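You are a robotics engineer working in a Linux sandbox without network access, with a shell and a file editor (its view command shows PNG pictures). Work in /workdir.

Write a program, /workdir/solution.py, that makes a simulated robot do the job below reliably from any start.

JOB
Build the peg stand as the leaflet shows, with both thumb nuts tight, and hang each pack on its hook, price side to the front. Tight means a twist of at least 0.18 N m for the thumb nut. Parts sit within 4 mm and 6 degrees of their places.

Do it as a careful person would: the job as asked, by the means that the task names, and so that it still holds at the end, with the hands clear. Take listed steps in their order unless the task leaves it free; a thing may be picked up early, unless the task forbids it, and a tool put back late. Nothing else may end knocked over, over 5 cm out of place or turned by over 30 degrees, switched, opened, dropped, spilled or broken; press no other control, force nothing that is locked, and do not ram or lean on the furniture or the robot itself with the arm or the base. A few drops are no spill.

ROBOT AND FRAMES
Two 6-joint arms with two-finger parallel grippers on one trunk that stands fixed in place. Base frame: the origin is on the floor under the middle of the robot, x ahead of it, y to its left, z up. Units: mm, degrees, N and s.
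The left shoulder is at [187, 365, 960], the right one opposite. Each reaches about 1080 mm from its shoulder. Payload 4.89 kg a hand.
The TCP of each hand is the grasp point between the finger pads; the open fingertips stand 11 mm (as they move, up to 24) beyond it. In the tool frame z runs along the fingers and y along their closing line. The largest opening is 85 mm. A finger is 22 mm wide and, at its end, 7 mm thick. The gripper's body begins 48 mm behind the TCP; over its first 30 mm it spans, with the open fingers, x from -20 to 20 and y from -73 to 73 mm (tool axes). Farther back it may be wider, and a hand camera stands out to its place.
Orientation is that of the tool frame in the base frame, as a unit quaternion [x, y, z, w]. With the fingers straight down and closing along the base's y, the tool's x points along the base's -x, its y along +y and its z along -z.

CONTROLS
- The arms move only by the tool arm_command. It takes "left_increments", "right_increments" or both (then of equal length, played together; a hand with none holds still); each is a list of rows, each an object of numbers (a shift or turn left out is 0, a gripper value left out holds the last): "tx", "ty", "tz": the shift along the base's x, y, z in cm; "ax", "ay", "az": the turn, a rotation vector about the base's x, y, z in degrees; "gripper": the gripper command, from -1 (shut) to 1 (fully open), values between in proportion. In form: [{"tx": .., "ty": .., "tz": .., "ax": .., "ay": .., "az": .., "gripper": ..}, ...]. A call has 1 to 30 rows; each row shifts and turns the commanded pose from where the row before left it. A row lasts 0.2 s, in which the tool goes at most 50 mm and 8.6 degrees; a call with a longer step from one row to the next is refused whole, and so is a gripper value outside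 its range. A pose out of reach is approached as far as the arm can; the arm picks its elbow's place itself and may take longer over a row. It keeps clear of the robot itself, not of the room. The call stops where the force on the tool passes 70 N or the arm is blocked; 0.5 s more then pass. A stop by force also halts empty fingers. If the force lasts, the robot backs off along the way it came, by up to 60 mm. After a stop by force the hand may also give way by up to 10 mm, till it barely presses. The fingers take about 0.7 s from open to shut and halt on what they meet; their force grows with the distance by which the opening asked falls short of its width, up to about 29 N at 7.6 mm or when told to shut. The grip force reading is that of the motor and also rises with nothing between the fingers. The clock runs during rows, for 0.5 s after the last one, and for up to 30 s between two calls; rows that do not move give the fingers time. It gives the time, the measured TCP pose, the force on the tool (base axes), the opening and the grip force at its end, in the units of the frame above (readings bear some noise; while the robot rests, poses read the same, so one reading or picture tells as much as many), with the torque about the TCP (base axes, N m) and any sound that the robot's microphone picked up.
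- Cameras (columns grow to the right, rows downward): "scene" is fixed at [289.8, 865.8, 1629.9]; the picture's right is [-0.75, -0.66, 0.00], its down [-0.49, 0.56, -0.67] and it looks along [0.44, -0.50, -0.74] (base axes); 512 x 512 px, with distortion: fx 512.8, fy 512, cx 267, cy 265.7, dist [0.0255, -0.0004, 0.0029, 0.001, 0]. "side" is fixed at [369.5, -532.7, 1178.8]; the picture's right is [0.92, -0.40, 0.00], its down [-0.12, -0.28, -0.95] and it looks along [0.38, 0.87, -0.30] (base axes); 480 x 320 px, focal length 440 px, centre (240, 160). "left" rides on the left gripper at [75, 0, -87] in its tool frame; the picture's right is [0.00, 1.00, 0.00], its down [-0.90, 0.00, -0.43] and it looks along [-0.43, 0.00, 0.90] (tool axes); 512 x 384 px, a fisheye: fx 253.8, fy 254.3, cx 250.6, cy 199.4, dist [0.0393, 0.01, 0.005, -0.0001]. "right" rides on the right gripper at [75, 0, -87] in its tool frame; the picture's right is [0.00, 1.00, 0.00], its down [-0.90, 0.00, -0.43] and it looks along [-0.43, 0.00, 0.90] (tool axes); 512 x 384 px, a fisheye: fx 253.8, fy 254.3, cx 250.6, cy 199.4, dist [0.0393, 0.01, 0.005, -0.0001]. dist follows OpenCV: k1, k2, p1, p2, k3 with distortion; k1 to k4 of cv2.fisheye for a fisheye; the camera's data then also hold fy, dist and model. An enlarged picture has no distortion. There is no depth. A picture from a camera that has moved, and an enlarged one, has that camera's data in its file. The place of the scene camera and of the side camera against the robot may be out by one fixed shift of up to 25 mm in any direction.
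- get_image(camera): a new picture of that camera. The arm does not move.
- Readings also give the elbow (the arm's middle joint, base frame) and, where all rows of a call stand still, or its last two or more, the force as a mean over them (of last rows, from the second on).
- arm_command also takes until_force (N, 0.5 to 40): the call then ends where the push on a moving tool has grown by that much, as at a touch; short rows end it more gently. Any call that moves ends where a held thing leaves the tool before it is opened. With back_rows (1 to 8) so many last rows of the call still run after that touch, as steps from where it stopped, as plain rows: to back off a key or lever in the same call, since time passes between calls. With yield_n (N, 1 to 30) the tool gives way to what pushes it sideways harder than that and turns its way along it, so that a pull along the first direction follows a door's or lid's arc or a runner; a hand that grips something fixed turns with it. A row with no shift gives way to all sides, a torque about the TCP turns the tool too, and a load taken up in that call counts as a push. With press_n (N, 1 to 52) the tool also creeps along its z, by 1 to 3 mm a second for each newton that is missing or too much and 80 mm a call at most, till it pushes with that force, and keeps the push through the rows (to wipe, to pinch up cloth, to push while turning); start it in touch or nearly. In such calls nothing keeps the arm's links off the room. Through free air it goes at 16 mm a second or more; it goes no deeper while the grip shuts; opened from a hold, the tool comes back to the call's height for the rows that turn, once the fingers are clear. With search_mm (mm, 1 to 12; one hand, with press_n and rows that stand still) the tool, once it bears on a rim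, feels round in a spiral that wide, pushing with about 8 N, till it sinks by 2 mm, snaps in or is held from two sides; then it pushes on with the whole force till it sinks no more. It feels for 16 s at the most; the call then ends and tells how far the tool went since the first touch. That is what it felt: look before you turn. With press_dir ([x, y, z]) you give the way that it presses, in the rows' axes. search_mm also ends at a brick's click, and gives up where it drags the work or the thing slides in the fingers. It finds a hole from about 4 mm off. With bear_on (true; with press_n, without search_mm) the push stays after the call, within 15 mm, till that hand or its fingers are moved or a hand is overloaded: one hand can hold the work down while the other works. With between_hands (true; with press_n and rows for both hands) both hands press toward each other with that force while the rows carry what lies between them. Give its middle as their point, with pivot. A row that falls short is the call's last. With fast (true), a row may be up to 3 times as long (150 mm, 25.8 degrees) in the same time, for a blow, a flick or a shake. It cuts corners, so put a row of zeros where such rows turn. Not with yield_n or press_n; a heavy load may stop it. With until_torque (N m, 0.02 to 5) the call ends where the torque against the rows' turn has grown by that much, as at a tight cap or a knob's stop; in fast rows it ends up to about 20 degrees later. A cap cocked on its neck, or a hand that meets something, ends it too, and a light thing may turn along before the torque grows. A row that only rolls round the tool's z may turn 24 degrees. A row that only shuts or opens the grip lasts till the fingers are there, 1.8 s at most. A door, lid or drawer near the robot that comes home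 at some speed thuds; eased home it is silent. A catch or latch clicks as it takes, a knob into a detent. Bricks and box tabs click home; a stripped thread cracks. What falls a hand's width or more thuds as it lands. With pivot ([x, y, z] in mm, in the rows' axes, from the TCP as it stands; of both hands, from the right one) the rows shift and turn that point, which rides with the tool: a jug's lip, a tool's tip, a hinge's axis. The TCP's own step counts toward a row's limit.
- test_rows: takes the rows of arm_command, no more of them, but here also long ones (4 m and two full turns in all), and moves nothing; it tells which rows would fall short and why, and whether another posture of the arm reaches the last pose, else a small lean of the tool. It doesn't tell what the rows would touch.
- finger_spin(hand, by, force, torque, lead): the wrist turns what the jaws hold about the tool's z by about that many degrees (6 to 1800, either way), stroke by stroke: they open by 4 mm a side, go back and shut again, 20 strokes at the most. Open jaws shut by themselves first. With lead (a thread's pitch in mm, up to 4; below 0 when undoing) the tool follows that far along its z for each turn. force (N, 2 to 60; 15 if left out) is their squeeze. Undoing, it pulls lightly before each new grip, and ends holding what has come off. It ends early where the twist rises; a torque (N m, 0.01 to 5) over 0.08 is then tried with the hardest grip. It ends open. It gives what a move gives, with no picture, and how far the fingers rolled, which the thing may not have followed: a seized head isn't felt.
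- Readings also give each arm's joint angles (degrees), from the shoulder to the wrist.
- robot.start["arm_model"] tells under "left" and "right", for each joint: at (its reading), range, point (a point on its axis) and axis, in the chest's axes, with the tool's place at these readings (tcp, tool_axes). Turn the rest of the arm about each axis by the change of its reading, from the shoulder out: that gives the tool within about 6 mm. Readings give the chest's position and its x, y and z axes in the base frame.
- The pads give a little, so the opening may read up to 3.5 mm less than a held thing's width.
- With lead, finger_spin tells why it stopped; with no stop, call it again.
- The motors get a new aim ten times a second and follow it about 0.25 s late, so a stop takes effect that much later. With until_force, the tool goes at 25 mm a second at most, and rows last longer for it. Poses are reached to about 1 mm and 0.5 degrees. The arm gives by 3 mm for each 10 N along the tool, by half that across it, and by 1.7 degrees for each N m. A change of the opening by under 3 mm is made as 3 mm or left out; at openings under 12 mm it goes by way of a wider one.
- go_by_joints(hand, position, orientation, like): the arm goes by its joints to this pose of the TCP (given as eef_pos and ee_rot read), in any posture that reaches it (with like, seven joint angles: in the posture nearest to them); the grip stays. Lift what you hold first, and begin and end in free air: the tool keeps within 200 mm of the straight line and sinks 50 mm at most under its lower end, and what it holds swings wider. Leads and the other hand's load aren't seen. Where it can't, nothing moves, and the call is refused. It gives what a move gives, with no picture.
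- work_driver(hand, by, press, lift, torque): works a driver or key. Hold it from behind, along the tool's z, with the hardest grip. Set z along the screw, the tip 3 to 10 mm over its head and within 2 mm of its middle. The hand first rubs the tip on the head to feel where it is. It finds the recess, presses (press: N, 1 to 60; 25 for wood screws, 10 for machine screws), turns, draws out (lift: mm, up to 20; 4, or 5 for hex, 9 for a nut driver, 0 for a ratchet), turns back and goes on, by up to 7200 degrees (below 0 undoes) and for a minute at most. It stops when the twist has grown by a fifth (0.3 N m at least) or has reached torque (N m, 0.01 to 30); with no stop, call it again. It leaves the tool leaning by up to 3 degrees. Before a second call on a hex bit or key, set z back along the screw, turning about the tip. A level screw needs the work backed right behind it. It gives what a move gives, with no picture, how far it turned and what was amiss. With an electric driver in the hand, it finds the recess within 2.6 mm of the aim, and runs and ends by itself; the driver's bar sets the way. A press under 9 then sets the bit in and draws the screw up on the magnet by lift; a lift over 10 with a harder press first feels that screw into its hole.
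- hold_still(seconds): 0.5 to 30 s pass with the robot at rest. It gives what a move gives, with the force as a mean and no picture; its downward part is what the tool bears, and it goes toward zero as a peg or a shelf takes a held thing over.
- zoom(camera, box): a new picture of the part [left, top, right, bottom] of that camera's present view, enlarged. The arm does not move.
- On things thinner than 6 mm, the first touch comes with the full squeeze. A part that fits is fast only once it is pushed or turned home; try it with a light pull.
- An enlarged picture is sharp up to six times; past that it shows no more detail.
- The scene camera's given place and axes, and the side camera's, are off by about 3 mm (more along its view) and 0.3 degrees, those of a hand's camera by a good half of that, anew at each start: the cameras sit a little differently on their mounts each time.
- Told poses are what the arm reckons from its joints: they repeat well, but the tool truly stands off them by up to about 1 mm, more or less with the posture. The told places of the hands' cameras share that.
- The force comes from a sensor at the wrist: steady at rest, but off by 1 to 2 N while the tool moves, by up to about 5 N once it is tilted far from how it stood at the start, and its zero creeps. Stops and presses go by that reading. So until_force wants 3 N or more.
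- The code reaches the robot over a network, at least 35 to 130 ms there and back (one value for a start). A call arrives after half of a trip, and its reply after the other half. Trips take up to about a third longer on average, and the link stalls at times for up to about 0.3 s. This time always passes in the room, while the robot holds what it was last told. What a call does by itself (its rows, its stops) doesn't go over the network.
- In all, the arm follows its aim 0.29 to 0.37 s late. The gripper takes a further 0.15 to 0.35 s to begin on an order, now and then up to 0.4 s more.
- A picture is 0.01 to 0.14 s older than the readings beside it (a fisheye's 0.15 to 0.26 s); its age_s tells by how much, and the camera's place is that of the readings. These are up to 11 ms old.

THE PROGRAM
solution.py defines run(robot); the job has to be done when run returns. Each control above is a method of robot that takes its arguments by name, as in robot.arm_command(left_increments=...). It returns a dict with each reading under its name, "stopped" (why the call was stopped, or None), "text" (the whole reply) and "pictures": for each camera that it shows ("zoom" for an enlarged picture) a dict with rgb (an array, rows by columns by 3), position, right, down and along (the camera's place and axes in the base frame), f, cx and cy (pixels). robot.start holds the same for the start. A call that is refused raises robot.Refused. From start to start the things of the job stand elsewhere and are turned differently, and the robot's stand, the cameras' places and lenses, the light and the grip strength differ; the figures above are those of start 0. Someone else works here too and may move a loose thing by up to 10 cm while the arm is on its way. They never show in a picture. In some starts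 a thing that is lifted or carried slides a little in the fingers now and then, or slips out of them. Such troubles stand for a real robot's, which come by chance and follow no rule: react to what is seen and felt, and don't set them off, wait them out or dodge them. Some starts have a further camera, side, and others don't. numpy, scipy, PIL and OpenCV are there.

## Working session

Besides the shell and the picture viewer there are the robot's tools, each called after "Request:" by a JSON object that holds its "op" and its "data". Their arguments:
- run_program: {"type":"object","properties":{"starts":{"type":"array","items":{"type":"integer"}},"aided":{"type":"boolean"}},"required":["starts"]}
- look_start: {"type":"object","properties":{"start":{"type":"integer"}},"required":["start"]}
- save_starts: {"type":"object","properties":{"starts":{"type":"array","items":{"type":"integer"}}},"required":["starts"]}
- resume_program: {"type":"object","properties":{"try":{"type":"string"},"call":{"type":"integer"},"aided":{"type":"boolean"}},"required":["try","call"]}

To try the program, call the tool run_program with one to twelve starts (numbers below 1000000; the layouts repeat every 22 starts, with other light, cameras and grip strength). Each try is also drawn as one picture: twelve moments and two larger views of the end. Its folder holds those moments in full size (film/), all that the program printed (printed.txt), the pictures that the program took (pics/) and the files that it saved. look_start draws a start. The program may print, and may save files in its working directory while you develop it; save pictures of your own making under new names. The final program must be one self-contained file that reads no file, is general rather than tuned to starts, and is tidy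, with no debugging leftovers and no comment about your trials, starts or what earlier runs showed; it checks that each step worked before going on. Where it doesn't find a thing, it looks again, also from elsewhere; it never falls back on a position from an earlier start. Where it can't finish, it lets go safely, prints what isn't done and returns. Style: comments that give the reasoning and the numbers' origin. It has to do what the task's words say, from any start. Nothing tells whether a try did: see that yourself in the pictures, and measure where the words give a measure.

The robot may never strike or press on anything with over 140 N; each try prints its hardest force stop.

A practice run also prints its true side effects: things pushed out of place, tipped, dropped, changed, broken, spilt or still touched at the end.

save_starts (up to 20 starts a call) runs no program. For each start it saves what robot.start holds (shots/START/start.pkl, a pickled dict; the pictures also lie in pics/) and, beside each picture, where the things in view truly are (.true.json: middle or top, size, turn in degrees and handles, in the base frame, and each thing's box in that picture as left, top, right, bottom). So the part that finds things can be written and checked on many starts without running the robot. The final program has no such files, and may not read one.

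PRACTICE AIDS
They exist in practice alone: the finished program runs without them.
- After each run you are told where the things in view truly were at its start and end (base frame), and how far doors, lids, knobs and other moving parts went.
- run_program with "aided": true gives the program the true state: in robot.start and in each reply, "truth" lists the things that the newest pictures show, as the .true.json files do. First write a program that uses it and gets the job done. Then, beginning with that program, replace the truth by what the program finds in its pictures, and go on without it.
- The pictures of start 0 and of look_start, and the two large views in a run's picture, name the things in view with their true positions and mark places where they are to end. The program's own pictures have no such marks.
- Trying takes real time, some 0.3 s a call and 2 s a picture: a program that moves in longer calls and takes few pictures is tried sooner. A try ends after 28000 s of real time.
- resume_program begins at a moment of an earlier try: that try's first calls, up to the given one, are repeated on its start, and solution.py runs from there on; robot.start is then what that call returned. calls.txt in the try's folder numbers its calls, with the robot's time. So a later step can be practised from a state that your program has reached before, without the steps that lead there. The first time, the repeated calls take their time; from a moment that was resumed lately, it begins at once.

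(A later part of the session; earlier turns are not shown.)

View /workdir/start0/pics/000_side.png

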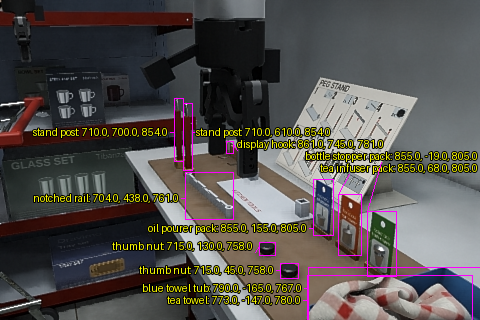

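```bash
cd /workdir; wc -l src/*.py; cat dev/build.sh; cat dev/inject.py
```

```text
   266 src/10_geometry.py
   117 src/20_parts.py
   262 src/30_vision.py
   363 src/40_arm.py
   268 src/50_finding.py
   205 src/60_stand.py
   336 src/70_survey.py
   365 src/80_job.py
  2182 total
#!/bin/bash
# build.sh final | dev [extra files]   (lines ending in #dev are dropped from the final build)
cd /workdir
if [ "$1" = final ]; then cat src/*.py | grep -v '#dev$' > solution.py; else shift; cat src/*.py dev/log.py "$@" > solution.py; fi
python3 -m py_compile solution.py && rm -rf __pycache__
# dev: practise the recovery by letting parts fall on the way (never in the final program)
DROP_CHANCE = {POST: 0, RAIL: 0, NUT: 0.2, HOOK: 0.7, PACK: 0.7}
_DROP = {'phase': None, 'rng': None, 'done': set()}
_take, _send = Job.take, Arm.send
def _take_with_drop(self, seat, body, views):
    if _DROP['rng'] is None: _DROP['rng'] = np.random.default_rng(int(_time.time() * 1000) % 2**31)
    rng = _DROP['rng']; _DROP['phase'] = None
    if seat.name not in _DROP['done']:
        _DROP['done'].add(seat.name)
        if rng.random() < DROP_CHANCE[seat.kind.shape]:
            _DROP['phase'] = 0 if rng.random() < 0.3 else 1; _DROP['shut'] = False; _DROP['share'] = rng.uniform(0.25, 1)
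    try: return _take(self, seat, body, views)
    except Trouble:
        _DROP['phase'] = None
        raise
def _send_with_drop(self, rows, **options):
    if _DROP['phase'] is not None and self.side == 'left':
        moving = [i for i, r in enumerate(rows) if 'tx' in r]
        if not moving and rows[0].get('gripper') == -1: _DROP['shut'] = True
        elif moving and _DROP['shut']:
            if _DROP['phase'] == 0:
                k = min(int(_DROP['share'] * len(moving)), len(moving) - 1); _DROP['phase'] = None
                rows = [dict(r) for r in rows[:k + 3]] + [{}] * 2; rows[k]['gripper'] = self.command_for(self.grasp.width + 14)
                _send(self, rows[:30]); reply = _send(self, [{'gripper': -1.0}])
                print('INJECTED drop at', place(self.pose).round())
                return dict(reply, stopped='stopped: the held thing left the tool')
            _DROP['phase'] -= 1
    return _send(self, rows, **options)
Job.take, Arm.send = _take_with_drop, _send_with_drop
```

```bash
cd /workdir; cat src/10_geometry.py src/20_parts.py
```

```text
import collections
import contextlib
import copy
import functools
import itertools

import cv2
import numpy as np
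from scipy.spatial.transform import Rotation


# ----------------------------------------------------------------------------------------------
# Geometry. Lengths are in mm, angles in degrees, and a pose is a 4 x 4 matrix.
# ----------------------------------------------------------------------------------------------

X, Y, Z = np.eye(3)


def unit(v):
    v = np.asarray(v, float)
    return v / np.linalg.norm(v)


def shift(*v):
    pose = np.eye(4)
    pose[:3, 3] = np.ravel(v)
    return pose


def raised(pose, height):
    return shift(0, 0, height) @ pose


def turn(axis, degrees=1.0):
    """The rotation by the rotation vector axis * degrees."""
    pose = np.eye(4)
    pose[:3, :3] = cv2.Rodrigues(np.radians(np.asarray(axis, float) * degrees))[0]
    return pose


def frame(origin, z, y):
    """The pose at origin whose z is as given and whose y is as near to the given one as may be."""
    z = unit(z)
    y = unit(y - np.dot(y, z) * z)
    pose = shift(origin)
    pose[:3, :3] = np.column_stack([np.cross(y, z), y, z])
    return pose


def inverse(pose):
    back = np.eye(4)
    back[:3, :3] = pose[:3, :3].T
    back[:3, 3] = -pose[:3, :3].T @ pose[:3, 3]
    return back


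def apply(pose, points):
    return np.asarray(points, float) @ pose[:3, :3].T + pose[:3, 3]


def place(pose):
    return pose[:3, 3].copy()


def axis_of(pose, index):
    return pose[:3, index].copy()


def rotation_between(start, end):
    """The rotation vector, in base axes and degrees, that turns start's axes into end's."""
    return Rotation.from_matrix(end[:3, :3] @ start[:3, :3].T).as_rotvec(degrees=True)


def angle_between(a, b):
    return np.degrees(np.arccos(np.clip(np.dot(unit(a), unit(b)), -1, 1)))


def distance(a, b):
    return np.linalg.norm(place(a) - place(b))


def step_between(start, end):
    """The shift and the rotation vector from start to end, in start's axes."""
    return np.r_[place(inverse(start) @ end), rotation_between(np.eye(4), inverse(start) @ end)]


def heading(vector):
    return np.degrees(np.arctan2(vector[1], vector[0]))


def grid(*axes):
    return np.array(list(itertools.product(*axes)), float)


class Solid:
    """A box, or a cylinder along its own z, given by its pose and half sizes."""

    def __init__(self, pose, half, round_=False):
        self.pose, self.back = pose, inverse(pose)
        self.half, self.round = np.asarray(half, float), round_

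    def depth(self, points):
        """How far the points lie outside (negative: inside)."""
        local = apply(self.back, points)
        if self.round:
            out = np.stack([np.hypot(local[..., 0], local[..., 1]) - self.half[0],
                            np.abs(local[..., 2]) - self.half[2]], axis=-1)
        else:
            out = np.abs(local) - self.half
        return np.linalg.norm(np.maximum(out, 0), axis=-1) + np.minimum(out.max(axis=-1), 0)

    def hides(self, points, eye, grow):
        """Which lines from the points to the eye pass through the solid, grown by some mm."""
        start = apply(self.back, points)
        way = apply(self.back, eye) - start
        way[np.abs(way) < 1e-9] = 1e-9
        half = self.half + grow
        ends = (-half - start) / way, (half - start) / way
        enter, leave = np.minimum(*ends).max(axis=1), np.maximum(*ends).min(axis=1)
        if self.round:
            a = (way[:, :2] ** 2).sum(axis=1)
            b = (way[:, :2] * start[:, :2]).sum(axis=1)
            square = b * b - a * ((start[:, :2] ** 2).sum(axis=1) - half[0] ** 2)
            root = np.sqrt(np.maximum(square, 0))
            enter, leave = np.maximum(enter, (-b - root) / a), np.minimum(leave, (-b + root) / a)
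        return (enter < leave) & (leave > 0) & (leave < 1)

    def skin(self, spacing):
        """Points spread over the surface, for clearance checks."""
        points = grid(*(np.linspace(-h, h, int(np.ceil(2 * h / spacing)) + 1) for h in self.half))
        points = points[(np.abs(points) >= self.half - 1e-6).any(axis=1)]
        if self.round:
            radius = np.maximum(np.hypot(points[:, 0], points[:, 1]), self.half[0])
            points[:, :2] *= (self.half[0] / radius)[:, None]
        return apply(self.pose, points)


def box(x, y, z):
    """The box over these three ranges."""
    limits = np.sort([x, y, z], axis=1)
    return Solid(shift(limits.mean(axis=1)), np.ptp(limits, axis=1) / 2)


def rod(start, end, radius):
    start, end = np.asarray(start, float), np.asarray(end, float)
    side = X if abs(unit(end - start)[0]) < 0.5 else Y
    return Solid(frame((start + end) / 2, end - start, side),
                 (radius, radius, np.linalg.norm(end - start) / 2), True)


def loop(corners):
    """The closed polygon through the corners, as a polyline."""
    return np.array(list(corners) + [corners[0]], float)


def circle(middle, normal, radius):
    pose = frame(middle, normal, X if abs(unit(normal)[0]) < 0.5 else Y)
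    angles = np.linspace(0, 2 * np.pi, 49)
    return apply(pose, radius * np.column_stack([np.cos(angles), np.sin(angles), 0 * angles]))


def prism(profile, index, low, high):
    """The edges of a polygon drawn out from low to high along the axis with this index."""
    ends = [np.insert(np.array(profile, float), index, level, axis=1) for level in (low, high)]
    return [loop(end) for end in ends] + [np.array(pair) for pair in zip(*ends)]


def rectangle(a, b):
    return [(a[0], b[0]), (a[1], b[0]), (a[1], b[1]), (a[0], b[1])]


def points_along(line, spacing):
    """Evenly spread points on a polyline, each followed by the tangent there."""
    steps = line[1:] - line[:-1]
    lengths = np.linalg.norm(steps, axis=1)
    run = np.cumsum(lengths)
    count = max(1, round(run[-1] / spacing))
    at = (np.arange(count) + 0.5) * run[-1] / count
    piece = np.searchsorted(run, at)
    tangents = steps[piece] / lengths[piece, None]
    return np.hstack([line[piece + 1] + tangents * (at - run[piece])[:, None], tangents])


class Shape:
    """A part: solids, which hide and block things, and the edges that a camera sees on it.

    The outlines of round solids depend on the viewpoint and are added for each view.
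    """

    def __init__(self, solids, edges=(), spacing=6):
        self.solids, self.edges = list(solids), list(edges)
        self.skin = np.vstack([solid.skin(spacing) for solid in self.solids])
        self.middle = (self.skin.min(axis=0) + self.skin.max(axis=0)) / 2
        self.radius = np.linalg.norm(self.skin - self.middle, axis=1).max()
        self.centres = np.array([place(solid.pose) for solid in self.solids])
        self.radii = np.array([np.linalg.norm(solid.half) + 2 for solid in self.solids])

    @functools.lru_cache(maxsize=None)
    def fixed_points(self, spacing):
        return [points_along(line, spacing) for line in self.edges]

    def edge_points(self, eye, spacing):
        """Points along all edges with their tangents, for an eye given in the part's frame."""
        pieces = list(self.fixed_points(1.25 ** round(np.log(spacing) / np.log(1.25))))
        for solid in self.solids:
            flat, (radius, _, half) = apply(solid.back, eye)[:2], solid.half
            if solid.round and np.linalg.norm(flat) > radius:
                swing = np.arccos(radius / np.linalg.norm(flat))
                for angle in np.arctan2(flat[1], flat[0]) + np.array([-swing, swing]):
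                    x, y = radius * np.cos(angle), radius * np.sin(angle)
                    pieces.append(points_along(apply(solid.pose, [(x, y, -half), (x, y, half)]),
                                               spacing))
        return np.hsplit(np.vstack(pieces), 2)


class Adjustable:
    """Something whose pose the pictures may correct. slack tells how far it may be from the first
    guess, along and about the axes of the pivot, which is given in its own frame."""

    def __init__(self, pose, slack, pivot):
        self.pose, self.guess, self.slack, self.pivot = pose, pose, np.array(slack, float), pivot

    def stepped(self, step):
        return self.guess @ self.pivot @ shift(step[:3]) @ turn(step[3:]) @ inverse(self.pivot)

    @property
    def step(self):
        return step_between(self.guess @ self.pivot, self.pose @ self.pivot)


class Body(Adjustable):
    """A shape at a pose. support is the share of its edges that the pictures confirmed; merit
    also weighs in its colour."""

    def __init__(self, shape, pose, slack=(0,) * 6, pivot=None):
        super().__init__(pose, slack, shift(shape.middle) if pivot is None else pivot)
        self.shape, self.support, self.merit = shape, 0.0, 0.0

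    @property
    def middle(self):
        return apply(self.pose, self.shape.middle)

    def at(self, *point):
        return apply(self.pose, point)

    def loosened(self, *slack):
        return Body(self.shape, self.pose, slack)

    def hides(self, points, eye, grow):
        back = inverse(self.pose)
        points, eye = apply(back, points), apply(back, eye)
        rays = (points - eye) / np.linalg.norm(points - eye, axis=1, keepdims=True)
        centres = self.shape.centres - eye
        ahead = (rays @ centres.T).max(axis=0, initial=0)
        hidden = np.zeros(len(points), bool)
        for index in np.flatnonzero((centres ** 2).sum(axis=1) - ahead ** 2 < self.shape.radii ** 2):
            hidden |= self.shape.solids[index].hides(points, eye, grow)
        return hidden

    def gap(self, points, limit):
        """The least distance from the points to the body, or limit if that is smaller."""
        points = points[np.linalg.norm(points - self.middle, axis=1) < self.shape.radius + limit]
        if not len(points):
            return limit
        local = apply(inverse(self.pose), points)
        return min(limit, *(solid.depth(local).min() for solid in self.shape.solids))


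# ----------------------------------------------------------------------------------------------
# The parts, measured in enlarged pictures and with the gripper. In each part's frame, as it sits
# in the finished stand, x points to the back, y to the left and z up.
# ----------------------------------------------------------------------------------------------

SPAN = 130.0                # from the stand's middle to each post
PLATE_TOP, SOCKET_TOP = 6.0, 41.0
SHOULDER, STUD_TOP = 175.0, 211.0
PITCH = 1.25                # of the studs' M8 thread
RAIL_TOP, NOTCH_FLOOR = 25.0, 21.0
NOTCHES = (75.0, 0.0, -75.0)    # from left to right
NUT_RADIUS, NUT_TOP = 15.15, 18.0
TAB_X, TAB_TOP = -4.5, 10.7     # the hook's front plate stands up over its saddle like a tab
PRONG_Z = -18.4
PRONG_BEND, PRONG_TIP = np.array([-61.7, 0, PRONG_Z]), np.array([-72.4, 0, PRONG_Z + 6.1])
BAR_HEIGHT = 40.0
CARD_TOP, CARD_BOTTOM, CARD_SIDE, HOLE_RADIUS = 12.0, -100.0, 28.0, 5.5
BLISTER = ((-11.0, 11.0), (-20.0, 20.0), (-81.0, -35.0))


def foot_shape():
    """Origin: on the work board, midway between the sockets."""
    solids = [box((-100, 25), (-150, 150), (0, PLATE_TOP))]
    edges = prism(rectangle((-100, 25), (-150, 150)), 2, 0, PLATE_TOP)
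    for y in (SPAN, -SPAN):
        solids.append(box((-12.2, 12.2), (y - 12.2, y + 12.2), (PLATE_TOP, SOCKET_TOP)))
        edges += prism(rectangle((-12.2, 12.2), (y - 12.2, y + 12.2)), 2, PLATE_TOP, SOCKET_TOP)
        edges += prism(rectangle((-8.4, 8.4), (y - 8.4, y + 8.4)), 2, SOCKET_TOP, 0)[:1]
    return Shape(solids, edges, 12)


def post_shape():
    """Origin: the middle of the lower end. It is 16 mm square, but its round corners make it look
    narrower."""
    outline = (-7.6, 7.6), (-7.6, 7.6)
    solids = [box(*outline, (0, SHOULDER)), rod(Z * SHOULDER, Z * (STUD_TOP - 1.3), 4)]
    edges = prism(rectangle(*outline), 2, 0, SHOULDER)
    edges += [circle(Z * (STUD_TOP - 1.3), Z, 4), circle(Z * STUD_TOP, Z, 2.7)]
    return Shape(solids, edges)


def rail_shape():
    """Origin: the middle of the underside."""
    steps = [-121.0] + [y + side for y in NOTCHES[::-1] for side in (-11.2, 11.2)] + [121.0]
    solids, profile = [box((-3, 3), (-121, 121), (0, NOTCH_FLOOR))], [(-121, 0)]
    for start, end in zip(steps[::2], steps[1::2]):
        solids.append(box((-3, 3), (start, end), (NOTCH_FLOOR - 1, RAIL_TOP)))
        profile += [(start, NOTCH_FLOOR), (start, RAIL_TOP), (end, RAIL_TOP), (end, NOTCH_FLOOR)]
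    edges = prism(profile + [(121, 0)], 0, -3, 3)
    for y in (SPAN, -SPAN):
        solids.append(rod((0, y, 0), (0, y, RAIL_TOP), 9.5))
        edges += [circle((0, y, z), Z, radius) for z in (0, RAIL_TOP) for radius in (4.5, 9.5)]
    return Shape(solids, edges)


def nut_shape():
    """Origin: the middle of the open underside. A knurled disc with a bevelled top, on a collar."""
    solids = [rod(Z * 4.6, Z * 16, NUT_RADIUS), rod(Z * 0, Z * 4.6, 8)]
    rings = (0, 4), (0, 8), (4.6, NUT_RADIUS), (16, NUT_RADIUS), (NUT_TOP, NUT_RADIUS - 3)
    return Shape(solids, [circle(Z * z, Z, radius) for z, radius in rings])


def hook_shape():
    """Origin: under the middle of the saddle, where it bears on the notch's floor."""
    front, back, low, saddle, lip = (TAB_X - 1, TAB_X + 1), (3.5, 5.5), -26.3, 2.0, -20.0
    solids = [box(front, (-10, 10), (low, TAB_TOP)), box((TAB_X, back[1]), (-10, 10), (0, saddle)),
              box(back, (-10, 10), (lip, saddle)),
              rod((front[0] - 2, 0, PRONG_Z), PRONG_BEND, 2), rod(PRONG_BEND, PRONG_TIP, 2)]
    profile = [(front[0], low), (front[0], TAB_TOP), (front[1], TAB_TOP), (front[1], saddle),
               (back[1], saddle), (back[1], lip), (back[0], lip), (back[0], 0), (front[1], 0),
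               (front[1], low)]
    edges = prism(profile, 1, -10, 10) + [circle(PRONG_TIP, PRONG_TIP - PRONG_BEND, 2)]
    return Shape(solids, edges, 4)


def bar_shape():
    """The wooden bar on which the hooks come. Origin: the middle of its top."""
    outline = (-3, 3), (-110, 110)
    return Shape([box(*outline, (-BAR_HEIGHT, 0))], prism(rectangle(*outline), 2, -BAR_HEIGHT, 0))


def pack_shape():
    """Origin: the middle of the hole. The blister is clear, so only the card's edges count."""
    card = ((-CARD_SIDE, CARD_SIDE), (CARD_BOTTOM, CARD_TOP))
    edges = prism(rectangle(*card), 0, -1, 1) + [circle(X * x, X, HOLE_RADIUS) for x in (-1, 1)]
    return Shape([box((-1, 1), *card), box(*BLISTER)], edges)


FOOT, POST, RAIL, NUT = foot_shape(), post_shape(), rail_shape(), nut_shape()
HOOK, BAR, PACK = hook_shape(), bar_shape(), pack_shape()


def fingertip(opening):
    """How far the fingertips stand beyond the TCP: they swing on 57.5 mm links, from 11 mm when
    open to a good 24 mm when shut."""
    return np.sqrt(57.5 ** 2 - (opening / 2 - 5.5) ** 2) - 33.0


@functools.lru_cache(maxsize=64)
def hand_shape(opening):
    """The gripper with its camera and the last wrist joint, in the tool's frame."""
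    gap, tip = opening / 2, fingertip(opening)
    # What lies behind the fingers is taken some 3 mm larger than it is.
    solids = [box((-23, 23), (-43, 43), (-80, -57)), rod(Z * -77, Z * -290, 44),
              box((-65, -37), (-19, 19), (-121, -75)), box((37, 105), (-19, 19), (-130, -88))]
    for side in (1, -1):
        def across(low, high):
            return side * (gap + low), side * (gap + high)
        solids += [box((-11, 11), across(0, 7.5), (tip - 37.5, tip)),
                   box((-8, 8), across(7.5, 14), (tip - 40, tip - 12)),
                   box((-14, 14), across(2, 20), (tip - 57, tip - 37.5)),
                   box((-14, 14), across(18, 31), (tip - 57, tip - 44)),
                   box((-22, 22), (side * min(gap + 2, 10), side * (gap + 14)), (-80, tip - 50)),
                   box((-17, 17), (side * (gap + 14), side * max(65, gap + 34)), (-95, tip - 57))]
    return Shape(solids, spacing=9)
```

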